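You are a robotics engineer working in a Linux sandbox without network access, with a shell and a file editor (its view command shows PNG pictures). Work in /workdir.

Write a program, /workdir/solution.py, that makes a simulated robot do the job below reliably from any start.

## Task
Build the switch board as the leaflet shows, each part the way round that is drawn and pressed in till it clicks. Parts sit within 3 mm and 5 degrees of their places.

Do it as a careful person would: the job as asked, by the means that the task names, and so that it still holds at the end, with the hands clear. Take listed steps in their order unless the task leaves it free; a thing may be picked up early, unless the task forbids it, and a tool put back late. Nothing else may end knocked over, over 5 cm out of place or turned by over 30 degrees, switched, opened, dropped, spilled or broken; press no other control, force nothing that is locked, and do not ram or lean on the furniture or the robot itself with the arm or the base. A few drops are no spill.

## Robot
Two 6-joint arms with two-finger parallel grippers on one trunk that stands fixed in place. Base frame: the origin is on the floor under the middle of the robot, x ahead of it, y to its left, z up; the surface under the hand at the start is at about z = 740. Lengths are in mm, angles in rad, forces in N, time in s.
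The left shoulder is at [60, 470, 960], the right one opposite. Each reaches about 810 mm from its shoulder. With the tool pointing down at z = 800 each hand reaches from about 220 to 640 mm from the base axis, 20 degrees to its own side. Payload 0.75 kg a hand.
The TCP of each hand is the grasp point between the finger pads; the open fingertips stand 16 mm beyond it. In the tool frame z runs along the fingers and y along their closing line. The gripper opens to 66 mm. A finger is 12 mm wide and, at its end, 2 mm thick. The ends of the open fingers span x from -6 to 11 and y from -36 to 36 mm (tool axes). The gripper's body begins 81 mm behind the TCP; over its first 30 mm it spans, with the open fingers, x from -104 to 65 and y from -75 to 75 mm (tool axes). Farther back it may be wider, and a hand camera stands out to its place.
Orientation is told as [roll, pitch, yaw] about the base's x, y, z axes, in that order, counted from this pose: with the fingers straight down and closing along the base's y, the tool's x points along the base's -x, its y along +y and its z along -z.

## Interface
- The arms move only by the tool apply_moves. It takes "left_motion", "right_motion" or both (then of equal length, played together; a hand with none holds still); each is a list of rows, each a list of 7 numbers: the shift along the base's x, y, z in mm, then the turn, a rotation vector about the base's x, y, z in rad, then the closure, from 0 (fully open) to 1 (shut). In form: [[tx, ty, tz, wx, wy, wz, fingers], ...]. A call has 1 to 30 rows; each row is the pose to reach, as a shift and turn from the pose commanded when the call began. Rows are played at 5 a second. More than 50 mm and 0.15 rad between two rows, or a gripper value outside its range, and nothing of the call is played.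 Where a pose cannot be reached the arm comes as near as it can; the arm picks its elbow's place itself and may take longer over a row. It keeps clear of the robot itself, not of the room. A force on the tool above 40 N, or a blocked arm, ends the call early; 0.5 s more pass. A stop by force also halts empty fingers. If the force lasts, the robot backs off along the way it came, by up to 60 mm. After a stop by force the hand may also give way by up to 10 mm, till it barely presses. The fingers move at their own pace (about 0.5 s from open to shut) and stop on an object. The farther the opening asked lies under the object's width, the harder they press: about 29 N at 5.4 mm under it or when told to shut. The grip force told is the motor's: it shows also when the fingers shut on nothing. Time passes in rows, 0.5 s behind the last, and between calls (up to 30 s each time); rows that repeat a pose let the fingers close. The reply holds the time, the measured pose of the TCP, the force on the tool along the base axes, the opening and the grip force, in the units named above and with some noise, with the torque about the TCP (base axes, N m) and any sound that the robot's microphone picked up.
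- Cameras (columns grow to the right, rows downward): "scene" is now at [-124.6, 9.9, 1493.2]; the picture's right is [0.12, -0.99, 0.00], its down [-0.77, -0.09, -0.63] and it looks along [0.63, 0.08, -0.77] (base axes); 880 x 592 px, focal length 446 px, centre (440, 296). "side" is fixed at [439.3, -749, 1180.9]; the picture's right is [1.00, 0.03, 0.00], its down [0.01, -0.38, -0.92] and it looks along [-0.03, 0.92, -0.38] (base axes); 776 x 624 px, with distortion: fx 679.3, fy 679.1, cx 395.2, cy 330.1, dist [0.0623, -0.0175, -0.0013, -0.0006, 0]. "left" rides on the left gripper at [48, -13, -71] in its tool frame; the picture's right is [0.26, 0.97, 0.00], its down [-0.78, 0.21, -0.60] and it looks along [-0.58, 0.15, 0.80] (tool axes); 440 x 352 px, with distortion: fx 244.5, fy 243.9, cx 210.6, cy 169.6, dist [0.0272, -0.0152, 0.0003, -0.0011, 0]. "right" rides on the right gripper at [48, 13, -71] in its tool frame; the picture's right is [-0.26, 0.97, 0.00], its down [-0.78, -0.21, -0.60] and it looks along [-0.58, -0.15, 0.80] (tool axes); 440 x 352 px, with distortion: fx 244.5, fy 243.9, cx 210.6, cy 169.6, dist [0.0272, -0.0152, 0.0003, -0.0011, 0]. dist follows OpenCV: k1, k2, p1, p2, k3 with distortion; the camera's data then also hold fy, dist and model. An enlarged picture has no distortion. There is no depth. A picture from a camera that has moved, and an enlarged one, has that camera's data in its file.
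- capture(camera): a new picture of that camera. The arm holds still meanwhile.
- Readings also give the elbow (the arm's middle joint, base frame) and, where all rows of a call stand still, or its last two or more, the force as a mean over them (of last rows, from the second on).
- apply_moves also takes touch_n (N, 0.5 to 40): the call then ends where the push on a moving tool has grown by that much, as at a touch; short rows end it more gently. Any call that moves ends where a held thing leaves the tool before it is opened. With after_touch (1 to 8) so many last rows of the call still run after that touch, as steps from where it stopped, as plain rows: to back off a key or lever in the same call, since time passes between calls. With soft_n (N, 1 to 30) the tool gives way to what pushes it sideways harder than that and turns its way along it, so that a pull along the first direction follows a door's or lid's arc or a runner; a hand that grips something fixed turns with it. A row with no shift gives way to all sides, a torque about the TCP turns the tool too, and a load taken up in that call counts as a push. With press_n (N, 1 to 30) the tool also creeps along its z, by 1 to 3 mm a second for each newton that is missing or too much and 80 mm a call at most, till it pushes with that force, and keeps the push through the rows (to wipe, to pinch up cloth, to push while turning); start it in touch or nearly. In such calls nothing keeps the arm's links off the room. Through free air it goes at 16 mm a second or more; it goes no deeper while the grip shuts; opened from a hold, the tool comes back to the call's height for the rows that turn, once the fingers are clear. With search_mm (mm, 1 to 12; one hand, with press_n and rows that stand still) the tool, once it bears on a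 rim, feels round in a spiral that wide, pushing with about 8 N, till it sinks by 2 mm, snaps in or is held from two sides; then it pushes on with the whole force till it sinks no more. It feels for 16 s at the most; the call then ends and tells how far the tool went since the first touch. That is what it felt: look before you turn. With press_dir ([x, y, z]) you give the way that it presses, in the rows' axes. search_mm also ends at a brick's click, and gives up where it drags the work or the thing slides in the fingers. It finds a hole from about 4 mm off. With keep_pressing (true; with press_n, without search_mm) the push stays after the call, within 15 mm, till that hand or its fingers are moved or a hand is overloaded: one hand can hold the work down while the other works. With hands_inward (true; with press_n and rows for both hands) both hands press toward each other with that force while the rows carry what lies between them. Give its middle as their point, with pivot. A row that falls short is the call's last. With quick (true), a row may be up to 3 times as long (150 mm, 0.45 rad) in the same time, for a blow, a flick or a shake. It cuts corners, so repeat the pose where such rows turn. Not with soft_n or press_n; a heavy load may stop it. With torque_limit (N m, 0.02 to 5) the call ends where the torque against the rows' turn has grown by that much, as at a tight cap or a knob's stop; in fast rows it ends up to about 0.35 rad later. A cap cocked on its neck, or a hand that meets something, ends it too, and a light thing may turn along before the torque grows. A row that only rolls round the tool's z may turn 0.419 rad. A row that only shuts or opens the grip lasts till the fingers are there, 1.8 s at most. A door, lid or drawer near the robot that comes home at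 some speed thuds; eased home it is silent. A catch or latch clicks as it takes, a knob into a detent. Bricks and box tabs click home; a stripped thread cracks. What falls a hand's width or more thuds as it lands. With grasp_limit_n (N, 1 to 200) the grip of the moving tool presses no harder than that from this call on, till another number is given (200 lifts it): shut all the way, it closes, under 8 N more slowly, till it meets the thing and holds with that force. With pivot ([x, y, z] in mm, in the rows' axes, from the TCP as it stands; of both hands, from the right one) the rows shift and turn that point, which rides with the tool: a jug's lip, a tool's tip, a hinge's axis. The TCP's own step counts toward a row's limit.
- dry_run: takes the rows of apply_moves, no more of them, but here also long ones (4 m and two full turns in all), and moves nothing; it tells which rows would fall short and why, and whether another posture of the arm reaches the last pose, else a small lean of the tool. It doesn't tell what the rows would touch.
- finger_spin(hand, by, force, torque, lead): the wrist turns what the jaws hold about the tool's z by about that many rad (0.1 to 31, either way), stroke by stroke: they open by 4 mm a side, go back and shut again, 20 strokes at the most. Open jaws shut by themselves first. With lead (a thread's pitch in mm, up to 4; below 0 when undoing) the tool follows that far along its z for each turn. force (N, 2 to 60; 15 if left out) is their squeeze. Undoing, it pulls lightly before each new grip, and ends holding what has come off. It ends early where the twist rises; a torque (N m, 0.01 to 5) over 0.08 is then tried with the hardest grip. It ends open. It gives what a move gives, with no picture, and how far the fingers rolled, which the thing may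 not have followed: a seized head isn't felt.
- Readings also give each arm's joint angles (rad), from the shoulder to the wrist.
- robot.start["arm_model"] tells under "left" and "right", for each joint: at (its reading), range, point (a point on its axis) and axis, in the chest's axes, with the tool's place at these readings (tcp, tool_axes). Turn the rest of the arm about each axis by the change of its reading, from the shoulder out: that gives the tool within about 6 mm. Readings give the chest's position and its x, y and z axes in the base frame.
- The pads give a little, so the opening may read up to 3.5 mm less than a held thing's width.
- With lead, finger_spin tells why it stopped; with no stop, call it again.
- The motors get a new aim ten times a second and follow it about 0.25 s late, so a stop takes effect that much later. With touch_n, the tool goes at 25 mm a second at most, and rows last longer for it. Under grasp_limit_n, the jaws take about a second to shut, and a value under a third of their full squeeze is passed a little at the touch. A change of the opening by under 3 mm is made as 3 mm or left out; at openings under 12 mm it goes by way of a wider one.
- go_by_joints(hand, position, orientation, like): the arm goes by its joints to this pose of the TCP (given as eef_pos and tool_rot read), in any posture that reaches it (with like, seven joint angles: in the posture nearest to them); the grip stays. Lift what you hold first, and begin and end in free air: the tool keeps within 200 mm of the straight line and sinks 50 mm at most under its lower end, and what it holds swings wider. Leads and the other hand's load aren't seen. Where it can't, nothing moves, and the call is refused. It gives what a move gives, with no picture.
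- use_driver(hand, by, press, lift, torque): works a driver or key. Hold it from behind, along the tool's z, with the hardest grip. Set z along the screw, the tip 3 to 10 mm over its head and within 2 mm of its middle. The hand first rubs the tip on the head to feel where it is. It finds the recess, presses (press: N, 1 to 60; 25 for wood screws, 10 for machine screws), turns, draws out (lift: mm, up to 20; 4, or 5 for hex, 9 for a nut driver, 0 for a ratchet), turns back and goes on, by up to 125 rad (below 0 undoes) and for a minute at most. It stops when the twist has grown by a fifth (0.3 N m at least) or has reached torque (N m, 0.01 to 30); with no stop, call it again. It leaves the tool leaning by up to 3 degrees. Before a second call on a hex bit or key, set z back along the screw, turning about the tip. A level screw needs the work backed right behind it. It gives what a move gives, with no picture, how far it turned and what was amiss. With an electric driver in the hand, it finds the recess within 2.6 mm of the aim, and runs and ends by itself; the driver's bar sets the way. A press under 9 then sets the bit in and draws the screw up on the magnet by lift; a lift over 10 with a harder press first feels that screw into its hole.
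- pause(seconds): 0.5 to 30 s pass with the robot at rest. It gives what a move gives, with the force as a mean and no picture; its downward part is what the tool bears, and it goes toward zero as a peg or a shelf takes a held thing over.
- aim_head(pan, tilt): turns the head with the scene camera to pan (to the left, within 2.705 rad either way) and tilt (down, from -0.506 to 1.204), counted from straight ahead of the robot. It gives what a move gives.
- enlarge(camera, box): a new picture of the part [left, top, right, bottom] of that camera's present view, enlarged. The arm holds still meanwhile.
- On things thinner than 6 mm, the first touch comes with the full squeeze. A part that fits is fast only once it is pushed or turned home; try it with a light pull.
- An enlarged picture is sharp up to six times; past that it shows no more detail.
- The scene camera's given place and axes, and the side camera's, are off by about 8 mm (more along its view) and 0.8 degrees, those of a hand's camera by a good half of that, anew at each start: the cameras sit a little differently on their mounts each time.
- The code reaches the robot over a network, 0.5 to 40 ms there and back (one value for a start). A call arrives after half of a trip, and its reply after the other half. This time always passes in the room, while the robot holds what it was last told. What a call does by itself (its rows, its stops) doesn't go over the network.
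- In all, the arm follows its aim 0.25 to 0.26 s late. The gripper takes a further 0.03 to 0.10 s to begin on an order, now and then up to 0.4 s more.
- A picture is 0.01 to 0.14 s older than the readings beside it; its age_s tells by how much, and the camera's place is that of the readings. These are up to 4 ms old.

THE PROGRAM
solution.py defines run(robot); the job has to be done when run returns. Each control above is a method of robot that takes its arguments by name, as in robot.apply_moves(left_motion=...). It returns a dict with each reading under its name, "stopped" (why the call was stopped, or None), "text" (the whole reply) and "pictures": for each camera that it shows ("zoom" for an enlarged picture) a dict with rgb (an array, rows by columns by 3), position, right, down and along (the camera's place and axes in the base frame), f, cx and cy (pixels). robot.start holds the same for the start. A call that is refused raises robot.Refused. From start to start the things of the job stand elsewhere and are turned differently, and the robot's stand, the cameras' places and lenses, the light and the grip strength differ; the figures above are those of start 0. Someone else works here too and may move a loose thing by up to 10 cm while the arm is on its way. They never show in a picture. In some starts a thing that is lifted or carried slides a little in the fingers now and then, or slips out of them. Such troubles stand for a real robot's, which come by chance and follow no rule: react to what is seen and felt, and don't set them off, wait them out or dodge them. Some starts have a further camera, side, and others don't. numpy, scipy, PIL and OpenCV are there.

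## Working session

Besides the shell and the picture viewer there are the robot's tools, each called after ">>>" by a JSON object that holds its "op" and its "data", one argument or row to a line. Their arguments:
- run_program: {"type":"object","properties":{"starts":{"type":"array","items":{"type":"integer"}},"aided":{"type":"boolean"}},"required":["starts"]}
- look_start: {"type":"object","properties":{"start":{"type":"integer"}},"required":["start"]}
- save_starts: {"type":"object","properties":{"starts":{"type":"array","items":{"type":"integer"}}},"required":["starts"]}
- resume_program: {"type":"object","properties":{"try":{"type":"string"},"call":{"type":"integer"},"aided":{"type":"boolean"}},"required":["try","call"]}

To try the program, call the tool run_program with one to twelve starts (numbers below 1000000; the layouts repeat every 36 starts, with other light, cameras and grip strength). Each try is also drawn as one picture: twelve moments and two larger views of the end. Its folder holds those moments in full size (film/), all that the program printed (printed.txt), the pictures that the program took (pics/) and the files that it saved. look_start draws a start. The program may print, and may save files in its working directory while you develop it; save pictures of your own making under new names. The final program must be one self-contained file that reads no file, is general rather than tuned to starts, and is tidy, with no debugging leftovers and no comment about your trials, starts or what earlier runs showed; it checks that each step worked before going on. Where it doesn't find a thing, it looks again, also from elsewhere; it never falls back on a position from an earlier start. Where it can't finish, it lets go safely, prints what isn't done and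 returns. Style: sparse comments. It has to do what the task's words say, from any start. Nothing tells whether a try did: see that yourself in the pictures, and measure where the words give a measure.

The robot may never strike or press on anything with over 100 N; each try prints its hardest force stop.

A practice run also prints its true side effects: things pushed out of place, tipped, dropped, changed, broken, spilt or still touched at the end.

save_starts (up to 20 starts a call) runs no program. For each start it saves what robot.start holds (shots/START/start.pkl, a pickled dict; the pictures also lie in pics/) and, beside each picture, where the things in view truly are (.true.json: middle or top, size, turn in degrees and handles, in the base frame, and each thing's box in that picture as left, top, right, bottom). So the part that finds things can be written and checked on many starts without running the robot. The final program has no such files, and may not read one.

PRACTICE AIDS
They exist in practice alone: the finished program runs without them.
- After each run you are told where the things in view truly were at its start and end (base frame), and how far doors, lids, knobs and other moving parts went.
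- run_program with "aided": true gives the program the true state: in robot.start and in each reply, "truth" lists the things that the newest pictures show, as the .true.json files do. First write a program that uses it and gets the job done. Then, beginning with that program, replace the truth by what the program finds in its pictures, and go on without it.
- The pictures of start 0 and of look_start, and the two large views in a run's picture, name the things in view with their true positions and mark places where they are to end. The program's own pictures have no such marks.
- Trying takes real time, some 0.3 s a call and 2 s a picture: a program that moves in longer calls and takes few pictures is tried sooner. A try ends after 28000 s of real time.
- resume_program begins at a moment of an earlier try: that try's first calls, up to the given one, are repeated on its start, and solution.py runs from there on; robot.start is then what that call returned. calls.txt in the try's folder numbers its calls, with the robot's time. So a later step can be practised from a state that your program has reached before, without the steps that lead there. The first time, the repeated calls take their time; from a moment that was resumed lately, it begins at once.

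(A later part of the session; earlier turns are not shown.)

```bash
cd /workdir && cat src/parts.py src/world.py
```

```text
from track import *


# ---------------------------------------------------------------- the kit
# Axes of every part as it sits in the board: x to the back, y to the left, z up.

def ring(paint, length, width, hole_length, hole_width, z0, z1, x=0.0, y=0.0):
    ends = [block(paint, (length - hole_length) / 2, width, z0, z1, x + s * (length + hole_length) / 4, y)
            for s in (-1, 1)]
    sides = [block(paint, length, (width - hole_width) / 2, z0, z1, x, y + s * (width + hole_width) / 4)
             for s in (-1, 1)]
    return ends + sides


def body(width):
    return block('black', 39.2, width, 1, 17.7)


def module(paint, slots=1):
    return [block(paint, 44.45, PITCH * slots - 0.7, 17.45, 28.45, rounding=0.75), body(PITCH * slots - 4.3)]


def rocker(paint):
    profile = ((0, 27), (0, 29.4), (19.95, 32), (20.55, 27))
    return module(paint) + [Solid(paint, np.array([(s * x, y, z) for x, z in profile for y in (-9, 9)])) for s in (-1, 1)]


def link(paint):
    screws = [disc('grey', 5, 20, 22.8, 0, 8.5 * k, sides=8) for k in range(-2, 3)]
    return [block(paint, 14, 50, -0.2, 14.9, rounding=1.2), block('brass', 9, 44, 14, 21, rounding=0.6)] + screws


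def regulator():
    dots = [disc('mark', 2.4, 27, 28.6, 18.5 * np.cos(a), 18.5 * np.sin(a), sides=6) for a in np.arange(8) * np.pi / 4]
    return module('white', 2) + dots + [disc('grey', 6, 28, 34.5, sides=8), disc('grey', 6, 34.5, 38.5, sides=8, top=2.6)]


def grid_frame():
    solids = ring('steel', 166, 204, 129.8, 176.2, -4, 0)
    solids += [block('steel', 50.2, 204, -4, 0), block('grey', 11.4, 119.5, 0, 11.7)]
    for x, ribs in ((ROW, (2, 1, -1, -2, -3)), (-ROW, (3, 2, 1, -1, -2, -3))):
        solids += [block('steel', 41, 3.8, -4, 0, x, k * PITCH) for k in ribs]
    return solids


def back_box():
    solids = ring('wood', 166, 204, 151, 189, 5, 51.7) + [block('wood', 160, 200, 5, 9.6), block('pine', 194, 232, 0, 5)]
    for paint, y in (('blue', 45), ('green', -45)):
        solids += ring(paint, 21.3, 57.4, 15, 51, 9.6, 16.4, 0, y)
    for sx, sy in itertools.product((-1, 1), repeat=2):
        solids += [block('pine', 44, 13, 5, 21, sx * 74.5, sy * 109), block('pine', 13, 44, 5, 21, sx * 90, sy * 93.5)]
    return solids


ROW, PITCH = 45.0, 22.5
PIN_HOLES = [disc('mark', 8.5, 27, 28.6, 11.1)] + [disc('mark', 6.2, 27, 28.6, -8.9, y) for y in (-9.5, 9.5)]
SHAPES = {
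    'box': Shape(*back_box()),
    'frame': Shape(*grid_frame()),
    'cover': Shape(*ring('beige', 174, 212, 136.1, 181.4, -7, 0), *ring('beige', 43.9, 190, 13.9, 121.7, -7, 0)),
    'neutral link': Shape(*link('blue')),
    'earth link': Shape(*link('green')),
    'outlet': Shape(*module('white', 2), *PIN_HOLES),
    'regulator': Shape(*regulator()),
    'switch': Shape(*rocker('white')),
    'bell push': Shape(*rocker('beige'), disc('blue', 12, 28, 31.5)),
    'neon': Shape(*module('white'), block('red', 27.9, 13.8, 27, 29.9, rounding=0.4)),
    'aerial outlet': Shape(*module('grey'), disc('brass', 9.55, 28, 32.9), disc('mark', 6, 32, 33.7)),
    'fuse base': Shape(*ring('slate', 44.45, 21.8, 26.4, 10.4, 17.45, 28.5), body(18.2)),
    'fuse carrier': Shape(block('orange', 32, 14, 7.35, 19.3, rounding=1.5), block('grey', 25.9, 9.8, 0.7, 8)),
    'knob': Shape(disc('knob', 29.35, 0, 13.7, sides=24, top=28.6), disc('mark', 7, -0.1, 1)),
}
TELLTALES = {
    'outlet': SHAPES['outlet'].tracing(*PIN_HOLES),
    'regulator': SHAPES['regulator'].tracing(body(40.7)),
    'frame': SHAPES['frame'].tracing(block('steel', 41, 3.8, -4, 0, -ROW, -3 * PITCH)),
}
FAMILIES = [{'outlet', 'regulator'}, {'switch', 'neon', 'aerial outlet', 'bell push'}]


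class Thing:
    def __init__(self, kind, T):
        self.kind, self.shape, self.T = kind, SHAPES[kind], T
        self.large, self.quality = self.shape.radius > 60, 0.0

    @property
    def middle(self):
        return apply(self.T, self.shape.middle)

    @property
    def upright(self):
        """Whether it stands on the bench the way up that it sits in the board."""
        return tilt_of(self.T) < 0.1 and self.T[2, 3] < BENCH_Z + 3

    def distance(self, point):
        return self.shape.distance(apply(inv(self.T), [point]))[0]


def solids_of(things, but=()):
    return [(thing.shape, thing.T) for thing in things if thing not in but]


def look_alikes(kind):
    """Turns of a part that only small details tell apart."""
    quarters = {'outlet': (0, 1, 2, 3), 'regulator': (0, 1), 'frame': (0, 2)}.get(kind, (0,))
    return [flat(0, 0, 0, k * np.pi / 2) for k in quarters]


def telltale_score(view, kind, T, others):
    """How well the details show that tell a part's way round."""
    marks = [(TELLTALES[kind], np.eye(4))]
    return Fit([view], marks, T, np.repeat([0.02, 0.0002], 3), others, reaches=(3,), spacing=2).score


def symmetries(kind):
    count = {'outlet': 1, 'frame': 1, 'knob': 24}.get(kind, 2)
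    return [flat(0, 0, 0, k * 2 * np.pi / count) for k in range(count)]


class Step:
    """A place in the board. Entry and release are the heights over it at which the part engages and is let go."""

    def __init__(self, stage, kind, x, y, z, entry, release):
        self.stage, self.kind, self.place, self.entry, self.release = stage, kind, flat(x, y, z), entry, release
        self.thing = None


FRAME_Z = 55.7


def slot(stage, kind, row, column):
    return Step(stage, kind, row * ROW, column * PITCH, FRAME_Z - 17.8, 17.8, 12)


BACK, FRONT = 1, -1
STEPS = [
    Step(2, 'neutral link', 0, 45, 9.6, 6.8, 2), Step(2, 'earth link', 0, -45, 9.6, 6.8, 2),
    Step(3, 'frame', 0, 0, FRAME_Z, 7, 2),
    slot(4, 'outlet', BACK, 0), slot(4, 'outlet', BACK, 3), slot(4, 'regulator', FRONT, 0),
    slot(5, 'switch', BACK, 1.5), slot(5, 'switch', BACK, -1.5), slot(5, 'switch', FRONT, 2.5),
    slot(5, 'switch', FRONT, 3.5), slot(5, 'switch', FRONT, -1.5), slot(5, 'switch', FRONT, -3.5),
    slot(6, 'fuse base', BACK, -2.5), slot(6, 'neon', BACK, -3.5),
    slot(6, 'aerial outlet', FRONT, -2.5), slot(6, 'bell push', FRONT, 1.5),
    Step(7, 'fuse carrier', ROW, -2.5 * PITCH, FRAME_Z + 2.7, 8, 3), Step(7, 'knob', -ROW, 0, FRAME_Z + 10.5, 10, 3),
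    Step(8, 'cover', 0, 0, FRAME_Z + 7, 11.7, 12),
]


# ---------------------------------------------------------------- the gripper

TIP = np.array([3.4, 0.0, 16.2])


def finger(side, length, opening=0.0):
    return Solid('black', np.array([TIP + (x, side * (opening / 2 + y), -d) for d in (0, length)
                                    for x in (5.05 + 0.199 * d, -5.05 - 0.35 * d) for y in (0.098 * d, 1.42 + 0.454 * d)]))


FINGERS = {side: Shape(finger(side, 70)) for side in (-1, 1)}


def fingers(tool, opening):
    return [(shape, tool @ pose(side * opening / 2 * Y)) for side, shape in FINGERS.items()]


def finger_points(opening):
    depths = np.r_[0:24:3, 24:70:7]
    return np.array([TIP + (x, side * (opening / 2 + y), -d) for side in (-1, 1) for d in depths
                     for x in (5.05 + 0.199 * d, 0, -5.05 - 0.35 * d) for y in (0.098 * d, 1.42 + 0.454 * d)])


def lattice(low, high):
    return np.array(list(itertools.product(*(np.linspace(a, b, int((b - a) / 17) + 2) for a, b in zip(low, high)))))


HAND_POINTS = np.vstack([lattice(low, high) for low, high in (
    ((-27, -75, -100), (15, 75, -83)), ((30, -21, -80), (54, 21, -66)), ((50, -21, -92), (65, 21, -79)),
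    ((-105, -26, -110), (-60, 26, -94)), ((-117, -26, -130), (-102, 26, -114)), ((-30, -33, -230), (30, 33, -180)))])


def hand(tip, heading, tilt):
    """Tool pose with the fingertips at a point, pointing down but for a tilt toward the heading."""
    return flat(*tip, heading) @ pose(turn=(np.pi - tilt) * Y) @ pose(-TIP)
from survey import *


# ---------------------------------------------------------------- what lies where

CELL, MAP_CORNER = 2.0, np.array([-100.0, -900.0])
MAP = MAP_CORNER + CELL * np.moveaxis(np.mgrid[:550, :900], 0, -1)
SIDES_UP = [pose(turn=np.pi / 2 * axis) for axis in (0 * X, X, -X, Y, -Y, 2 * X)]


def cell_of(points):
    index = ((points[..., :2] - np.float32(MAP_CORNER)) / CELL + 0.5).astype(np.int32)
    return np.clip(index[..., 0], 0, len(MAP) - 1) * MAP.shape[1] + np.clip(index[..., 1], 0, MAP.shape[1] - 1)


def stances(shape, sides_up, count, span=2 * np.pi, floor=BENCH_Z):
    """Poses in which a shape stands on the floor, with its middle over the origin."""
    standing = [pose(np.r_[-apply(side, shape.middle)[:2], floor - apply(side, shape.corners)[:, 2].min()]) @ side
                for side in sides_up]
    if 0 <= shape.low[2] < 1:
        standing[0][2, 3] = floor
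    return [flat(0, 0, 0, k * span / count) @ T for T in standing for k in range(count)]


def heights(solids):
    """Map of the tops of convex solids."""
    layer = np.full(MAP.shape[:2], BENCH_Z, np.float32)
    for points in sorted(solids, key=lambda p: p[:, 2].max()):
        outline = cv2.convexHull(np.int32(16 * (points[:, 1::-1] - MAP_CORNER[::-1]) / CELL))
        cv2.fillConvexPoly(layer, outline, float(points[:, 2].max()), shift=4)
    return layer


def room_in(free):
    return CELL * cv2.distanceTransform(np.uint8(free), cv2.DIST_L2, 5)


class Terrain:
    """The heights of everything on the bench but one thing."""

    def __init__(self, world, but=None):
        solids = [apply(T, solid) for shape, T in solids_of(world.things, [but]) for solid in shape.solids]
        self.bench, self.known = world.bench, heights(solids)
        self.height = np.maximum(world.clutter, self.known)
        self.widened = {margin: grow(self.height, int(margin / CELL)) for margin in (0, 4, 12)}

    def clearance(self, points, margin):
        """Least height of each set of points over whatever lies within the margin of them."""
        return (points[..., 2] - self.widened[margin].take(cell_of(points))).min(-1)

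    def free_places(self, thing, sides_up):
        """Poses in which a thing could be set down for a new grip."""
        floor = BATTEN_Z if thing.large else BENCH_Z
        room = room_in(self.bench & (self.known == BENCH_Z) & (self.height <= floor))
        size = thing.shape.high - thing.shape.low
        merit = np.minimum(room, thing.shape.radius + 35) - 0.05 * norm(MAP - (350, 0))
        merit[(room < size[:2].min() / 2 + 5) | (MAP[..., 0] > (680 if thing.large else 560))] = -np.inf
        x, y = np.meshgrid(*np.linspace(thing.shape.low, thing.shape.high, 15).T[:2])
        footprint = np.r_[np.c_[x.ravel(), y.ravel(), 0 * x.ravel()], thing.shape.corners]
        places = []
        for _ in range(20):
            if merit.max() > -np.inf:
                spot = MAP.reshape(-1, 2)[merit.argmax()]
                merit[norm(MAP - spot) < (30 if thing.large else 60)] = -np.inf
                places += [flat(*spot, 0) @ T for T in stances(thing.shape, sides_up, 16, floor=floor)]
        return [T for T in places if room.take(cell_of(apply(T, footprint))).min() > (4 if thing.large else 10)]


class World:
    """The box, the parts and the clutter, in axes that are levelled on the box."""

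    def __init__(self):
        self.things, self.fitted = [], []
        self.correction = np.eye(4)

    @property
    def loose(self):
        return [thing for thing in self.things if thing not in self.fitted]

    def missing(self):
        kinds = ['box'] + [step.kind for step in STEPS]
        for thing in self.things:
            kinds.remove(thing.kind)
        return sorted(kinds, key=lambda kind: -SHAPES[kind].radius)

    def survey(self, tiles):
        """Brings the places of the loose parts and the clutter up to date from the head's pictures."""
        view = Overview(tiles, self.correction)
        first = not self.things
        if first:
            self.find_box(view)
        for thing in self.loose:
            seen = view.examine(thing.kind, thing.T, (3, 3, 1, 0.02, 0.02, 0.1), solids_of(self.things, [thing]))
            if seen.quality > max(0.18, 0.7 * thing.quality):
                thing.T = seen.T
            else:
                self.things.remove(thing)
        self.find_parts(view, SIDES_UP[:1] if first else SIDES_UP)
        self.map_clutter(view)
        return view

    def find_large(self, view, kind, floor, sigma):
        others = solids_of(self.things)
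        where = cv2.blur(np.float32(view.bench & ~view.bare), (40, 40)) > 0.4
        turns = stances(SHAPES[kind], SIDES_UP[:1], 24, (2 if kind == 'box' else 1) * np.pi, floor)
        found = [Thing(kind, None)]
        for T in view.guesses(SHAPES[kind], turns, where, 4):
            for start in (T, self.resting(view, SHAPES[kind], T))[:2 if others else 1]:
                if best_of(found).quality < 0.45:
                    found += view.identify([kind], view.examine(kind, start, sigma, others).T, sigma, others)
        return [thing for thing in [best_of(found)] if thing.quality > (0.13 if kind == 'box' else 0.3)]

    def find_box(self, view):
        sigma = (10, 10, 10, 0.02, 0.02, 0.2)
        found = self.find_large(view, 'box', BENCH_Z, sigma)
        if not found:
            raise Setback('the box is not in sight')
        box = found[0]
        for _ in range(3):
            level = flat(*box.T[:2, 3], BENCH_Z, yaw_of(box.T))
            self.correction = level @ inv(box.T) @ self.correction
            view.T = self.correction @ view.told
            box = view.examine('box', level, sigma, [])
        box.T = level
        self.things, self.fitted = [box], [box]

    def resting(self, view, shape, T):
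        """Slides a pose on the bench along the line of sight onto whatever large thing is in the way."""
        eye, middle = view.T[:3, 3], apply(T, shape.middle)
        rays = unit(apply(T, shape.corners) - eye)
        depth, _, normal, owner = cast(solids_of(t for t in self.things if t.large or t in self.fitted), eye, rays)
        level = np.where((owner >= 0) & (normal[:, 2] > 0.8), eye[2] + depth * rays[:, 2], BENCH_Z)
        rise = np.percentile(level, 80 if shape.radius > 60 else 50) - BENCH_Z
        return pose(rise * (eye - middle) / (eye - middle)[2]) @ T

    def find_parts(self, view, sides_up):
        for kind in self.missing():
            if SHAPES[kind].radius > 60:
                self.things += self.find_large(view, kind, BATTEN_Z, (10, 10, 15, 0.08, 0.08, 0.2))
        kinds = [kind for kind in self.missing() if SHAPES[kind].radius < 60]
        where = (grow(view.bench, 7) > 0) & (cv2.blur(np.float32(view.bare), (5, 5)) < 0.6)
        where &= (grow(view.bare | view.covered(solids_of(self.things), 0), 25) > 0) & view.unexplained(solids_of(self.things))
        upright = len(sides_up) == 1
        turns = {kind: stances(SHAPES[kind], sides_up, 12, np.pi) for kind in kinds}
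        sigma = (5, 5, 1, 0.005, 0.005, 0.2) if upright else (4, 4, 4, 0.15, 0.15, 0.15)
        settle = (lambda shape, T: T) if upright else (lambda shape, T: self.resting(view, shape, T))
        self.things += view.detect(kinds, turns, sigma, where, solids_of(self.things), settle)

    def map_clutter(self, view):
        """Estimates the heights of all that is not part of the job from its width."""
        pixels = (view.project(np.dstack([MAP, np.full(MAP.shape[:2], BENCH_Z + 5)])) + 0.5) / COARSE - 0.5

        def on_map(marks):
            return cv2.remap(np.uint8(marks), np.float32(pixels), None, cv2.INTER_NEAREST)

        strange = on_map(view.bench & ~view.bare & ~view.covered(solids_of(self.things), 2))
        strange = cv2.morphologyEx(strange, cv2.MORPH_OPEN, np.ones((4, 4)))
        self.bench = room_in(on_map(view.bench)) > 15
        height = np.maximum(2.2 * grow(room_in(strange), 8), 22)
        wooden = cv2.blur(np.float32(on_map(view.like[PAINTS.index('pine')] > 0.3)), (11, 11)) > 0.1
        self.clutter = np.where(strange & self.bench, np.where(wooden & (height < 36), BATTEN_Z, BENCH_Z + height), BENCH_Z)
        for thing in self.loose:
            if thing.large:
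                corners = apply(thing.T, thing.shape.corners)
                under = grow(heights([corners]), 4) > BENCH_Z
                self.clutter[under] = np.clip(corners[:, 2].min(), BENCH_Z + 1, BATTEN_Z)
        self.clutter[MAP[..., 0] < 160] = 835
        for side in SIDES:
            self.clutter[norm(MAP - shoulder(side)[:2]) < 110] = 1000
```

```bash
cd /workdir && cat src/survey.py; cat fake.py; cat src/x9.py src/x8.py; ls runs
```

```text
from arm import *


# ---------------------------------------------------------------- the bench seen from the head

FAR_LEFT, EXTENT = np.array([900.0, 840.0]), np.array([720.0, 1680.0])
FINE, COARSE = 0.6, 4
GLOSSY = [PAINTS.index(paint) for paint in ('red', 'brass', 'grey', 'steel')]


def grow(image, radius):
    disc_kernel = cv2.getStructuringElement(cv2.MORPH_ELLIPSE, (2 * radius + 1,) * 2)
    return cv2.dilate(np.uint8(image) if image.dtype == bool else image, disc_kernel)


def tone(rgb):
    """Log brightness and two colour axes."""
    level = rgb.mean(-1) + 25
    return np.stack([np.log(level), (rgb[..., 0] - rgb[..., 2]) / level / 1.41,
                     (2 * rgb[..., 1] - rgb[..., 0] - rgb[..., 2]) / level / 2.45], -1)


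def likeness(seen, expected, shade=0.3, tint=0.045):
    spread = tint + 0.3 * np.maximum(norm(expected[..., 1:]) - 0.12, 0)
    miss = seen - expected
    return np.exp(-0.5 * ((miss[..., 0] / shade) ** 2 + (norm(miss[..., 1:]) / spread) ** 2) ** 2 / 4)


def stitch(tiles):
    """Joins pictures from one place into that of a camera that looks straight down."""
    eye = tiles[0].T[:3, 3]
    size = (EXTENT[::-1] / FINE).round().astype(int)
    cy, cx = (FAR_LEFT - eye[:2]) / FINE
    picture = dict(f=(eye[2] - BENCH_Z) / FINE, cx=cx, cy=cy, right=-Y, down=-X, along=-Z, position=eye)
    total = np.zeros((size[1], size[0], 4), np.float32)
    for tile in tiles:
        corners = np.array([(0, 0), (1, 0), (1, 1), (0, 1)]) * tile.size
        rays = tile.rays(corners)
        there = np.array([cx, cy]) - 0.5 + picture['f'] * rays[:, 1::-1] / rays[:, 2:]
        weight = np.outer(*(np.clip(np.minimum(np.arange(n), np.arange(n)[::-1]), 0, 30) for n in tile.size[::-1]))
        layers = np.dstack([tile.rgb, np.ones_like(weight)]).astype(np.float32) * weight[..., None].astype(np.float32)
        total += cv2.warpPerspective(layers, cv2.getPerspectiveTransform(np.float32(corners), np.float32(there)), size)
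    return dict(picture, rgb=total[..., :3] / np.maximum(total[..., 3:], 1e-3))


class Overview(View):
    """The whole bench in one picture."""

    def __init__(self, tiles, correction):
        super().__init__(stitch(tiles), blur=0.3)
        self.T = correction @ self.told
        small = cv2.resize(self.rgb, None, fx=1 / COARSE, fy=1 / COARSE, interpolation=cv2.INTER_AREA)
        seen = tone(small)
        middle = small[len(small) // 3:, small.shape[1] // 3:-small.shape[1] // 3].reshape(-1, 3)
        middle = middle[middle.any(1)]
        green = tone(middle)[:, 2]
        usual = local = np.median(middle[green > np.percentile(green, 70)], axis=0)
        for shade in (0.5, 0.3, 0.3, 0.25):
            weight = likeness(seen, tone(np.minimum(local, 255)), shade) ** 2
            level, weight = (cv2.GaussianBlur(x, (0, 0), 20) + 0.002 for x in (small[..., 0] / usual[0] * weight, weight))
            local = usual * (level / weight)[..., None]
        self.bare = likeness(seen, tone(np.minimum(local, 255)), 0.6) > 0.4
        wide = cv2.morphologyEx(np.uint8(self.bare), cv2.MORPH_OPEN, np.ones((9, 9)))
        self.bench = cv2.fillConvexPoly(wide, cv2.convexHull(cv2.findNonZero(wide)), 1) > 0
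        for _ in range(3):
            weight = (self.bench * likeness(seen, tone(np.minimum(local, 255)), 0.25) ** 2)[..., None]
            blurred = cv2.GaussianBlur(np.dstack([small * weight, weight]), (0, 0), 16)
            local = (blurred[..., :3] + 0.002 * usual) / (blurred[..., 3:] + 0.002)
        self.bare = self.bench & (likeness(seen, tone(local), 0.6) > 0.4)
        self.light = local / COLOURS[0]
        self.like = np.array([self.resembles(seen, k, COLOURS[k] * self.light, (0.65, 1)) for k in range(len(PAINTS))])
        self.small = small

    @staticmethod
    def resembles(seen, paint, lit, shades=(1,)):
        """Likeness to a paint, which may be in shade or in glare."""
        glare = np.where(np.isin(paint, GLOSSY), 0.8, 0.15)[..., None]
        variants = [lit * shade for shade in shades] + [lit + share * glare * (245 - lit) for share in (0.5, 1)]
        trust = [1] * len(shades) + [0.8, 0.6]
        return np.max([w * likeness(seen, tone(np.float32(np.minimum(v, 250))), tint=0.06) for w, v in zip(trust, variants)], 0)

    def ground(self, pixels, z):
        rays = self.rays(np.atleast_2d(pixels))
        return self.T[:3, 3] + rays * ((z - self.T[2, 3]) / rays[:, 2:])

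    def covered(self, things, margin):
        """The coarse pixels that these things cover."""
        cover = np.zeros(self.bare.shape, np.uint8)
        for shape, T in things:
            for solid in shape.solids:
                outline = cv2.convexHull(np.int32(16 * ((self.project(apply(T, solid)) + 0.5) / COARSE - 0.5)))
                cv2.fillConvexPoly(cover, outline, 1, shift=4)
        return grow(cover, margin) > 0

    def unexplained(self, things):
        """The coarse pixels that do not show these things."""
        v, u = np.nonzero(self.covered(things, 1))
        paint = cast(things, self.T[:3, 3], self.rays((np.c_[u, v] + 0.5) * COARSE - 0.5))[1]
        explained = np.float32(self.covered([(s, T) for s, T in things if s.radius < 60 and T[2, 3] < BATTEN_Z], 1))
        explained[v, u] += (paint == 0) | (self.like[paint, v, u] > 0.2)
        return cv2.blur(np.minimum(explained, 1), (5, 5)) < 0.6

    def guesses(self, shape, stances, where, count):
        """The poses, among the stances shifted over the marked pixels, whose colours match best."""
        step = max(1, int(shape.radius / 40))
        spots = np.argwhere(where[::step, ::step])[:, ::-1] * step
        cells = (spots // (40 + 40 * step)) @ (1, 100)
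        line = np.arange(-1.3 * shape.radius, 1.3 * shape.radius, max(2.4, shape.radius / 14)) / (FINE * COARSE)
        offsets = np.stack(np.meshgrid(line, line), -1).reshape(-1, 2).round().astype(int)
        best, choice = np.zeros(len(spots)), np.zeros(len(spots), int)

        def standing(stance, spot):
            middle = apply(stance, shape.middle)
            return pose(self.ground((spot + 0.5) * COARSE - 0.5, middle[2])[0] - middle) @ stance

        for cell in np.unique(cells):
            members = np.flatnonzero(cells == cell)
            centre = spots[members].mean(0)
            rays = self.rays((centre + offsets + 0.5) * COARSE - 0.5)
            index = np.clip(offsets[:, None] + spots[members], 0, self.size // COARSE - 1) @ (1, where.shape[1])
            scores = []
            for stance in stances:
                paint = cast([(shape, standing(stance, centre))], self.T[:3, 3], rays)[1]
                used = grow((paint > 0).reshape(len(line), -1), 1).ravel() > 0
                share = np.float32(np.unique(paint[used])[:, None] == paint[used])
                area = share.sum(1)
                match = share @ self.like.take(paint[used, None] * where.size + index[used]) / area[:, None]
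                scores.append(np.exp(np.average(np.log(match + 0.1), 0, area / np.sqrt(area + 30))))
            best[members], choice[members] = np.max(scores, 0), np.argmax(scores, 0)
        while count and len(best) and best.max() > 0.25:
            k, count = best.argmax(), count - 1
            yield standing(stances[choice[k]], spots[k])
            best[norm(spots - spots[k]) * FINE * COARSE < 0.6 * shape.radius] = 0

    def colour_match(self, shape, T, others):
        """How well each paint of a thing shows where it should, from 0 to 1."""
        corners = self.project(apply(T, shape.corners))
        step = max(2, int(shape.radius / 30))
        u, v = np.meshgrid(*(np.arange(int(a), int(b), step) for a, b in zip(corners.min(0), corners.max(0))))
        pixels = np.c_[u.ravel(), v.ravel()]
        pixels = pixels[self.shows(pixels)]
        _, paint, normal, owner = cast([(shape, T)] + others, self.T[:3, 3], self.rays(pixels))
        (u, v), paint, normal = pixels[owner == 0].T, paint[owner == 0], normal[owner == 0]
        lit = shaded(paint, normal) * self.light[v // COARSE, u // COARSE]
        weight = np.bincount(paint)[paint] ** -0.7
        return weight @ self.resembles(tone(self.rgb[v, u]), paint, lit) / (weight.sum() + 1e-9)

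    def examine(self, kind, T, sigma, others, start=None):
        """The part as it best fits near a pose, with the quality of that fit."""
        thing = Thing(kind, T)
        reaches, spacing = ((20, 12, 6, 3, 2), 8) if thing.large else ((8, 4, 2), 3)
        fit = Fit([self], [(thing.shape, np.eye(4))], T, sigma, others, start, reaches, spacing)
        thing.T, thing.quality = fit.T, fit.score * self.colour_match(thing.shape, fit.T, others) * min(1, fit.count / 50)
        if kind in TELLTALES and thing.quality > 0.1:
            thing.quality *= 0.87 + 0.2 * telltale_score(self, kind, fit.T, others)
        return thing

    def identify(self, kinds, T, sigma, others):
        """Examines a rough pose of the first kind, then the look-alikes of what is found there."""
        thing = self.examine(kinds[0], T, sigma, others)
        if thing.quality < 0.4 and not thing.large:
            pivot = pose(apply(T, thing.shape.middle))
            starts = [pivot @ flat(0, 0, 0, a) @ inv(pivot) @ T for a in (-0.6, -0.3, 0.3, 0.6)]
            thing = best_of([thing] + [self.examine(kinds[0], T, sigma, others, start) for start in starts])
            thing = self.examine(kinds[0], T, sigma, others, thing.T)
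        if thing.quality < 0.14:
            return [thing]
        return [self.examine(kind, T @ turn, sigma, others, thing.T @ turn) for kind in kinds for turn in look_alikes(kind)]

    def detect(self, kinds, stances, sigma, where, others, settle):
        """Finds as many parts of each kind as the list names."""
        streams = {kind: self.guesses(SHAPES[kind], stances[kind], where, 30) for kind in dict.fromkeys(kinds)}
        sites, chosen = [], []

        def site_at(point, quality):
            return next((s for s in sites if best_of(s).quality > quality and best_of(s).distance(point) < 4), None)

        for patience, (kind, stream) in itertools.product(range(5), streams.items()):
            lacking = kinds.count(kind) - sum(t.kind == kind and t.quality > 0.3 - 0.03 * patience for t in chosen)
            family = [kind] + [k for k in streams if k != kind and any({k, kind} <= f for f in FAMILIES)]
            fresh = (T for T in stream if not site_at(apply(T, SHAPES[kind].middle), 0.42))
            for T in itertools.islice(fresh, lacking and lacking + 2):
                found = self.identify(family, settle(SHAPES[kind], T), sigma, others)
                if best_of(found).quality > 0.14:
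                    site = site_at(best_of(found).middle, 0)
                    site.extend(found) if site else sites.append(found)
            options = [[best_of([t for t in site if t.kind == k] + [Thing(k, None)]) for site in sites] for k in kinds]
            pairs = linear_sum_assignment([[t.quality ** 2 for t in row] for row in options], maximize=True)
            chosen = [options[i][k] for i, k in zip(*pairs) if options[i][k].quality > 0.14]
        return chosen


def best_of(things):
    return max(things, key=lambda thing: thing.quality)
"""crude kinematic stand-in for code-path tests"""
from sv1 import *
from job import *
import job as J
class Fake:
    def __init__(s,n):
        w=pickle.load(open(f'tmp/w{n}.pkl','rb')); [setattr(t,'shape',SHAPES[t.kind]) for t in w.things]; s.n=n; s.things=w.things; s.t=0; s.surveys=0; s.w=w
        s.q={k:inverse(k,hand((330,-130*SIDES[k],1000),0,0),1.22)[0] for k in SIDES}; s.aim={k:q-Arm.give(s.arm(k),q)[0] for k,q in s.q.items()}; s.open={k:66. for k in SIDES}; s.held=None
        s.start=s.reply(); s.start['pictures']={k:s.render(s.cam(k),244,(440,352),(220,176)) for k in SIDES}; s.snapped=[s.things[0]]; s.hook=None
    def arm(s,k): a=Arm.__new__(Arm); a.side=k; return a
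    def cam(s,k):
        M=np.eye(4); g=-SIDES[k]; M[:3,:3]=Rotation.from_matrix(np.c_[(.26*g,.97,0),(-.78,.21*g,-.6),(-.58,.15*g,.8)]).as_matrix(); M[:3,3]=(48,-13*g,-71); return forward(k,s.q[k])@M
    def reply(s,text='',stopped=None):
        r=dict(stopped=stopped,text=text,time_s=round(s.t,1))
        for k in SIDES:
            T=forward(k,s.q[k]); r[k+'_joint angles']=np.insert(s.q[k],2,0); r[k+'_eef_pos']=T[:3,3]; r[k+'_tool_rot']=Rotation.from_matrix((T@inv(DOWN))[:3,:3]).as_euler('xyz'); r[k+'_opening']=s.open[k]; r[k+'_contact_force']=[0,0,0]; r[k+'_grip_force']=0
        return r
    def render(s,T,f,size,c):
        p=dict(rgb=np.zeros((size[1],size[0],3),np.uint8),f=f,cx=c[0],cy=c[1],right=T[:3,0],down=T[:3,1],along=T[:3,2],position=T[:3,3]); v=View(p)
        im=np.tile(COLOURS[0].astype(np.uint8),(size[1]*2,size[0]*2,1)); zb=np.zeros(im.shape[:2],np.float32)
        for sh,P in solids_of(s.things)+[x for k in SIDES for x in fingers(forward(k,s.q[k]),s.open[k])]:
            C=inv(T)@P
            for i,sol in enumerate(sh.solids):
                pc=apply(C,sol)
                if pc[:,2].min()<3: continue
                px=(v.project(apply(P,sol))+.5)*2-.5
                for j in range(sh.first[i],np.r_[sh.first,len(sh.planes)][i+1]):
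                    n=C[:3,:3]@sh.planes[j,:3]; on=np.abs(sol@sh.planes[j,:3]+sh.planes[j,3])<.01; d=n@pc[on][0]
                    if d>-1e-3: continue
                    lo=np.clip(px[on].min(0).astype(int),0,np.array(size)*2); hi=np.clip(px[on].max(0).astype(int)+2,0,np.array(size)*2)
                    if (hi<=lo).any(): continue
                    u,w=np.meshgrid(*(np.arange(a,b,dtype=np.float32) for a,b in zip(lo,hi)),sparse=True); h=cv2.convexHull(np.float32(px[on]))[:,0]; m=True
                    for a,b in zip(h,np.roll(h,-1,0)): m=m&((b[0]-a[0])*(w-a[1])-(b[1]-a[1])*(u-a[0])>=0)
                    iz=(n[0]*((u+.5)/2-c[0])/f+n[1]*((w+.5)/2-c[1])/f+n[2])/d; Zb=zb[lo[1]:hi[1],lo[0]:hi[0]]; m=m&(iz>Zb); Zb[m]=iz[m]
                    im[lo[1]:hi[1],lo[0]:hi[0]][m]=shaded(sh.paints[[j]],(P[:3,:3]@sh.planes[j,:3])[None])[0]
        p['rgb']=cv2.resize(im,size,interpolation=cv2.INTER_AREA); return p
    def head(s): T=np.eye(4); c,n=np.cos(.9),np.sin(.9); T[:3]=np.c_[(0,-1,0),(-n,0,-c),(c,0,-n),(-125,0,1493)]; return T
    def aim_head(s,**k): return s.reply()
    def capture(s,camera): return dict(s.reply(),pictures=dict(scene=s.render(s.head(),446,(880,592),(440,296))))
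    def enlarge(s,camera,box):
        T,f,size,c=(s.head(),446,(880,592),(440,296)) if camera=='scene' else (s.cam(camera),244,(440,352),(220,176)); k=size[0]/(box[2]-box[0])
        return dict(s.reply(),pictures=dict(zoom=s.render(T,f*k,size,((c[0]-box[0])*k,(c[1]-box[1])*k))))
    def apply_moves(s,left_motion=None,right_motion=None,**o):
        k='left' if left_motion else 'right'; rows=np.array(left_motion or right_motion); O=forward(k,s.aim[k]); a=s.arm(k); a.errors=np.zeros(18); text=''; assert len(rows)<=30
        for r in rows:
            T=pose(turn=r[3:6])@O; T[:3,3]=O[:3,3]+r[:3]; s.aim[k]=a.solve_near(T,s.aim[k]); sag,sl=a.give(s.aim[k]); sag,sl=a.give(s.aim[k]+sag); q=np.clip(s.q[k],s.aim[k]+sag-sl,s.aim[k]+sag+sl); s.t+=.2
            T=forward(k,q); P=apply(T,np.vstack([finger_points(s.open[k]),HAND_POINTS])); hit=[(t,t.shape.distance(apply(inv(t.T),P)).min()) for t in s.things if not(s.held and s.held[0] is t)]; t,d=min(hit,key=lambda h:h[1])
            if TAG[0]=='press' and apply(T,TIP)[2]<apply(forward(k,s.q[k]),TIP)[2]-3 and len(rows)<8 and (d<0 or s.touch):
                s.touch=s.touch or t
                if apply(T,TIP)[2]<apply(forward(k,s.q[k]),TIP)[2]-15 and s.touch not in s.snapped: s.snapped.append(s.touch); s.touch.T=raised(s.touch.T,-2); text='heard: snap'
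            else:
                s.q[k]=q; s.touch=None
                if d<-1.3: print('!!! HIT',t.kind,round(d,1),TAG[0])
            if s.held and s.held[2]==k: s.held[0].T=T@s.held[1]
            want=66*(1-r[6])
            if s.held and s.held[2]==k:
                if want>s.open[k]:
                    t=s.held[0]; s.held=None; s.open[k]=want
                    for st in STEPS:
                        S=s.things[0].T@st.place; D=inv(S)@t.T
                        if st.kind==t.kind and norm(D[:2,3])<3: t.T=S@flat(0,0,2,yaw_of(D))
            else:
                was=s.open[k]+.1; s.open[k]=want
                if want==0 and 'grasp_limit_n' in o:
                    L=TIP+np.array([(x,y,-1) for x in(-5,0,5) for y in np.arange(-was/2,was/2,.25)])
                    for t in s.things:
                        ins=t.shape.distance(apply(inv(t.T)@T,L))<0
                        if ins.any(): s.open[k]=np.ptp(L[ins,1])-1; s.held=(t,pose(-(L[ins,1].max()+L[ins,1].min())/2*Y)@inv(T)@t.T,k)
            if s.hook and s.hook(s,k): return s.reply('heard: thud','the held thing left the tool')
        s.t+=.5; return s.reply(text)
    touch=None
if __name__=='__main__':
    import os; r=Fake(int(sys.argv[1])); run,TAG=(lambda m:(m.run,m.TAG))(__import__('solution' if sys.argv[2:] else 'job')); os.chdir('tmp'); run(r); print(r.t)
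from job import *
def run(robot):
    import pickle
    out=[]
    for side in ['left']:
        arm=Arm(robot,side,collections.Counter())
        def rec(name,r,c=np.zeros(6)): out.append(dict(side=side,name=name,c=c,text=r['text'],t=r['time_s'],**{k:np.array(r[side+'_'+k]) for k in ('eef_pos','tool_rot','joint angles','contact_force','torque')}))
        home=hand((500,-200*SIDES[side],900),0.55*SIDES[side],0.4); z=home[:3,2]; y=home[:3,1]; O=np.zeros(3)
        R=lambda a,ax=z,t=O:np.r_[t,a*ax/1000]
        tests=[('roll2',[R(2)]*24,2),('roll7',[R(7)]*12,2),('roll20,0,0',[R(20),R(0),R(0)]*4,2),('roll2+t',[R(2,z,-Z)]*20,2),('roll8,t,t,t',[R(8),R(0,z,-Z),R(0,z,-Z),R(0,z,-Z)]*5,2),
               ('roll2x8',[R(2)]*14,8),('pitch2',[R(2,y)]*24,2),('y.3',[R(0,z,.3*y)]*24,2),('y1',[R(0,z,y)]*12,2),('y-1',[R(0,z,y)]*6+[R(0,z,-y)]*10,2),('x1',[R(0,z,np.cross(y,Z))]*10+[R(0,z,-np.cross(y,Z))]*12,2),('rollrev',[R(3)]*8+[R(-3)]*12,2)]
        for name,cs,n in tests:
            arm.anchor(); arm.move(raised(home,25)); arm.move(home,6); rec(name,arm.reply)
            for c in cs:
                r=robot.apply_moves(**{side+'_motion':[[*c.tolist(),0]]*n}); rec(name,r,c); arm.read(r)
    pickle.dump(out,open('log.pkl','wb'))
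from job import *
def head(job, T):
    v=job.hv; spot=T[:3,3]+(0,0,15)
    half=v.size/12; middle=np.clip(v.project(spot),half,v.size-half)
    job.robot.enlarge(camera='scene',box=np.r_[middle-half,middle+half].tolist()); LOG.append(dict(pic=1,tag='head'))
def shot(job,carry,name,h=True):
    arm,thing=carry.arm,carry.thing; TAG[0]=name
    T=arm.tool@carry.held if job.carry else thing.T
    arm.look([(thing.shape,T)],8); note('shot',job,kind=thing.kind,T=T,grip=carry.grip.tool,width=carry.grip.width,corr=job.world.correction)
    if h: head(job,T)
def run(robot):
    global grips
    np.set_printoptions(precision=1, suppress=True, linewidth=200)
    job = Job(robot); allgrips=grips
    try:
        job.survey()
        for arm in job.arms: job.calibrate(arm)
        job.hv=View(robot.capture(camera='scene')['pictures']['scene']); job.hv.T=job.world.correction@job.hv.told
        rng=np.random.default_rng(int(robot.start['left_eef_pos'][0]*10))
        combos=[('switch',44,-15),('switch',44,30),('switch',22,-30),('switch',22,30),('bell push',44,0),('aerial outlet',44,15),('neon',44,48),('fuse carrier',14,-30),('fuse carrier',14,30),('fuse carrier',32,15),('neutral link',14,-15),('earth link',14,-30),('fuse base',22,15),('switch',22,0),('neon',22,48),('switch',44,-48)]
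        for k in rng.permutation(len(combos)):
            if job.arms[0].reply['time_s']>650 or job.arms[1].reply['time_s']>650: break
            kind,w,tilt=combos[k]
            grips=lambda kind:[g for g in allgrips(kind) if abs(g.width-w)<1 and abs(np.degrees(np.arccos(-g.tool[2,2]))*np.sign(-g.tool[2,0]+1e-9)-tilt)<1 and norm(apply(g.tool,TIP)[:2])<1]
            opts=[Transfer(job.arms,Terrain(job.world,t),t,t.T,0,False) for t in job.world.loose if t.kind==kind]
            if not opts: continue
            carry=min(opts,key=lambda c:c.cost+(c.arm.parked)*.5)
            if not np.isfinite(carry.cost): continue
            print('CARRY',kind,describe(carry))
            try:
                arm,thing,grip=carry.arm,carry.thing,carry.grip; turn=inv(thing.T)@carry.start; before=thing.middle; TAG[0]='pick'
                view=job.approach(arm,raised(carry.start@grip.tool,HOVER),grip.opening); job.refit(view,thing,ON_BENCH)
                shot(job,carry,'hover')
                if norm(thing.middle-before)>5: raise Setback('moved')
                carry.start=thing.T=thing.T@turn; goal=carry.start@grip.tool
                arm.lower(goal,1.0); print(' at grip',deg(gap(goal,arm.tool,TIP)))
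                shot(job,carry,'open',False)
                arm.grip(0,grasp_limit_n=200); print(' opening',arm.opening,arm.reply[arm.side+'_grip_force'])
                carry.held=inv(arm.tool)@carry.start; job.carry=carry; carry.score=0
                shot(job,carry,'shut',False)
                arm.lift(25); shot(job,carry,'lifted')
                arm.lift(80,30); arm.move(raised(goal,25),30); shot(job,carry,'carried')
                # edge push
                place=carry.start; axis=arm.tool[:3,1]; about=pose(place[:3,3]); lean=about@pose(turn=0.15*axis*rng.choice([-1,1]))@inv(about)@place
                low=BENCH_Z+1-apply(lean,thing.shape.corners)[:,2].min()
                if arm.solve(raised(lean,low)@inv(carry.held))[1]>5:
                    g=raised(lean,low)@inv(carry.held); arm.move(raised(g,6),8); arm.move(raised(g,-2),2.5,free=False); shot(job,carry,'push0',False)
                    for f in (2,4):
                        arm.move(raised(g,-2),force=-f*Z,free=False); shot(job,carry,f'push{f}',False)
                    arm.lift(15,5); shot(job,carry,'after')
                arm.move(raised(goal,5),5); arm.move(raised(goal,-3),3,free=False); shot(job,carry,'down',False)
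                job.let_go(); thing.T=place
                job.refit(arm.locate(job.others(thing)),thing,ON_BENCH)
            except Setback as s:
                print('SETBACK',s)
                if job.carry: job.let_go()
                job.survey()
    except Exception:
        import traceback; print(traceback.format_exc())
    import pickle; pickle.dump(LOG, open('log.pkl', 'wb'))
    print(' ' * 3200)
002_start1
004_start0
005_start0
005_start13
005_start30
005_start7
006_start0
007_start0
007_start36
008_start0
009_start0
009_start36
010_start0
010_start36
011_start0
011_start1
011_start2
011_start3
012_start1
012_start10
012_start11
012_start12
012_start2
012_start3
012_start4
012_start5
012_start6
012_start7
012_start8
012_start9
013_start0
013_start1
013_start7
014_start0
014_start1
014_start3
014_start7
015_start0
015_start9
016_start14
016_start15
016_start16
016_start17
016_start18
016_start19
016_start20
016_start21
017_start7
018_start7
```

```bash
cd /workdir && cat ins.py brief.py lv.py; python3 brief.py 014 | cut -c1-230 | head -90
```

```text
import sys,glob,re
rows=[]
for d in sorted(sum([glob.glob(f'runs/{a}*' if '_' not in a else f'runs/{a}') for a in sys.argv[1:]],[])):
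    for blk in open(d+'/printed.txt').read().split('CARRY ')[1:]:
        h=blk.split('\n')[0]
        if 'FINAL' not in h or 'there' not in blk: continue
        m=re.match(r'(.*) (left|right) cost \S+ w (\d+) tilt (\S+)',h); f=lambda s:' '.join(f'{float(x):4.1f}' for x in s.split())
        held=re.findall(r'held (\S+) \d+ \[(.*?)\]',blk); th=re.findall(r'there \[(.*?)\]',blk)
        rows.append(f"{m[1][:8]:8} {d.split('start')[1]:>2} {m[2][0]} w{m[3]} t{m[4]:>3} n{len(th)} held {float(held[0][0]):.2f} [{f(held[0][1])}] last [{f(th[-1])}]")
print('\n'.join(sorted(rows)))
import sys,glob,re
for d in sorted(sum([glob.glob(f'runs/{a}*' if '_' not in a else f'runs/{a}') for a in sys.argv[1:]],[]),key=lambda d:int(d.split('start')[1])):
    print('==',d); out=[]
    for l in open(d+'/printed.txt'):
        s=l.strip()
        if s.startswith('STEP'): out.append(re.sub(r'\s+',' ',s[5:]).replace('. ',' ').replace('.]',']')+': ')
        elif not out: continue
        elif s.startswith('CARRY'): out[-1]+='C' if 'FINAL' in s else 'S'
        elif s.startswith('there'): out[-1]+='i'
        elif s.startswith('press'): out[-1]+='P'
        elif s.startswith('heard'): out[-1]+='*' if s=='heard: snap' else '<'+s[7:]+'>'
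        elif s.startswith('SETBACK'): out[-1]+='{'+s[8:48]+'}'
        elif s.startswith('survey') and '[]' not in s: out[-1]+='('+s[16:].split(' box')[0]+')'
        elif 'Error' in s or s.startswith('not done'): out.append(s)
    print('  '.join(o.split(': ')[-1] if re.fullmatch(r'.*: S?Ci{1,2}P\*',o) else '\n'+o+'\n' for o in out).replace('\n  \n','\n').strip())
from bundle import *
from job import *
import glob,time
np.set_printoptions(precision=1)
class Run:
    def __init__(s,name):
        s.L=pickle.load(open(f'runs/{name}/log.pkl','rb')); files=sorted(glob.glob(f'runs/{name}/pics/*_zoom.png'),key=lambda f:int(f.split('/')[-1].split('_')[0]))
        s.looks=[e for e in s.L if 'pic' in e]
        if len(files)!=len(s.looks): print('pics',len(files),'looks',len(s.looks))
        for k,(e,f) in enumerate(zip(s.looks,files)): e['file']=f
        for k,e in enumerate(s.looks): e['k']=k
        for e in s.L:
            if 'pic' in e: last=e; e['notes']={}
            elif 'note' in e: last['notes'][e['note']]=e
    def view(s,k):
        e=s.looks[k]; p=e['pic']
        v=View(dict(p,rgb=cv2.imdecode(p['rgb'],1)) if isinstance(p,dict) else load(e['file']))
        if 'T' in e: v.T=e['T']; mask(v,fingers(e['tool'],e['opening']),2)
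        return v
    def fix(s,k):
        """view in the axes that its notes use"""
        e=s.looks[k]; v=s.view(k); tool=e.get('after',e['tool']); v.T=tool@inv(e['tool'])@v.T; return v,tool
    def overlay(s,k,scale=2,crop=None):
        e=s.looks[k]; v,tool=s.fix(k); n=e['notes']; F=fingers(tool,e['opening']); im=None; held=[]
        for key in ('held','refit'):
            if key in n: held=[(SHAPES[n[key]['kind']],n[key]['T'])]; world=[(SHAPES[a],T) for a,T,f in n[key]['things'] if T is not n[key]['prior']]; im=draw(v,held,F+world,scale)
        if 'board' in n: b=n['board']; im=draw(v,placed(b['T']@inv(b['prior']),[(SHAPES[a],T) for a,T,f in b['things'] if f]),F+held,scale,(0,255,255),im)
        if im is None: im=cv2.resize(v.rgb.astype(np.uint8),None,fx=scale,fy=scale)
        im=cv2.resize(im,(int(440*scale),int(352*scale))); cv2.putText(im,str(k),(5,25),0,.8,(255,255,0),2); return im
    def find(s,kind,note='board'): return [e['k'] for e in s.looks if note in e['notes'] and any(n.get('kind')==kind for n in e['notes'].values())]
== runs/014_start0
neutral link [ 0 45]: Ciiiiiiii{the neutral link does not go in}CiiiiiP*
earth link [ 0 -45]: Ciiiiiiii{the earth link does not go in}CiP*
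frame [0 0]: CiiPP*
  CiP*  SCiP*  CiP*  CiiP*  CiP*  CiP*  
switch [-45 78.8]: CiiiP*
switch [-45 -33.8]: S{a pose was out of reach}CiP*
  CiP*  
fuse base [ 45 -56.2]: CiiiPPP*
  CiP*  CiiP*  
bell push [-45 33.8]: CiCiP*
fuse carrier [ 45 -56.2]: Ci<pop>i<pop, snap>iiiii{the place is out of reach with this grip}Ci{the fuse carrier has shifted too far in }<pop>Ciiiiiiii{the fuse carrier does not go in}Ciiiiiiii{the fuse carrier does not go in}C{sto
knob [-45 0]: SSCiP*
cover [0 0]: CiP<snap, snap>
not done: ['fuse carrier']
== runs/014_start1
neutral link [ 0 45]: C{the neutral link does not show in the ha}CiiCiiiP*
earth link [ 0 -45]: CiiiP*
frame [0 0]: CiPP*
  CiP*  CiP*  CiP*  CiP*  
switch [ 45 -33.8]: Ciiiiiiii{the switch does not go in}CiiiiPPPP
  CiP*  CiP*  
switch [-45 -33.8]: Ciiiiiiii{the switch does not go in}Ciiiiii{stopped in row 5 (left hand): the held t}C{the switch is not where it was}C<pop>*{stopped in row 3 (left hand): the force }CiiP*
switch [-45 -78.8]: C{the switch is not where it was}CiiC{the fingers missed the switch}C{the fingers missed the switch}{no grip takes the switch to its place}
fuse base [ 45 -56.2]: CiPP*
  CiP*  
aerial outlet [-45 -56.2]: CiCiiiiiiii{the aerial outlet does not go in}(['aerial outlet']){no aerial outlet is in sight}(['aerial outlet']){no aerial outlet is in sight}(['aerial outlet']){no aerial outlet is in sight}(['aerial o
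  CiP*  
fuse carrier [ 45 -56.2]: Ciiiiiiii{the fuse carrier does not go in}<pop>(['aerial outlet'])Ci**i<pop, pop>i<snap, snap>i<pop>iii*iP{stopped in row 3 (left hand): the force }(['aerial outlet'])P{stopped in row 3 (left hand): the f
knob [-45 0]: CCiP*
  CiP*  
not done: ['switch', 'switch', 'aerial outlet', 'fuse carrier']
== runs/014_start3
SCiP*  
earth link [ 0 -45]: SCiiiiiiP*
  CiP*  CiiP*  CiP*  CiP*  CiP*  
switch [ 45 -33.8]: CiC<pop>{stopped in row 6 (right hand): the force}CiP*
switch [-45 56.2]: C*iiiiiiP*
switch [-45 78.8]: Ciii<pop>i<pop>i{the switch has shifted too far in the fi}CiP*
  CiP*  
switch [-45 -78.8]: C{the switch is not where it was}C{the switch is not where it was}C{the switch is not where it was}C{the switch is not where it was}C{the switch is not where it was}C{the switch is not where it was}
fuse base [ 45 -56.2]: Ci*{stopped in row 7 (right hand): the force}CiiP*
  SCiP*  CiiP*  CiP*  SCiP*  CiP*  CiiP*  
not done: ['switch']
== runs/014_start7
neutral link [ 0 45]: Ciiiiiiii{the neutral link does not go in}CiiiiiiiP*
  CiP*  
frame [0 0]: CiiiPP*
  CiP*  CiP*  CiP*  CiP*  CiP*  CiP*  
switch [-45 78.8]: Ciii<pop, pop>{stopped in row 4 (right hand): the force}Ciiiiiiii{the switch does not go in}CiP*
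switch [-45 -33.8]: Ciiiiiii*i{the switch does not go in}CiiiiiiiiP*
  SCiP*  CiP*  CiP*  
aerial outlet [-45 -56.2]: Ciiiiiiii{the aerial outlet does not go in}Ciiiii{stopped in row 8 (right hand): the force}CiiiiiiiiP*
bell push [-45 33.8]: Ciiiiiiii{the bell push does not go in}Ciiiiiiii<pop>{the bell push does not go in}Ciiiiiiii{the bell push does not go in}Ciiii<pop>iiii{the bell push does not go in}Ciiiiiiii{the bell push does not go in}Cii
fuse carrier [ 45 -56.2]: SCii{stopped in row 3 (right hand): the force}CiP*
  CiP*  CiP*  
not done: ['bell push']
```

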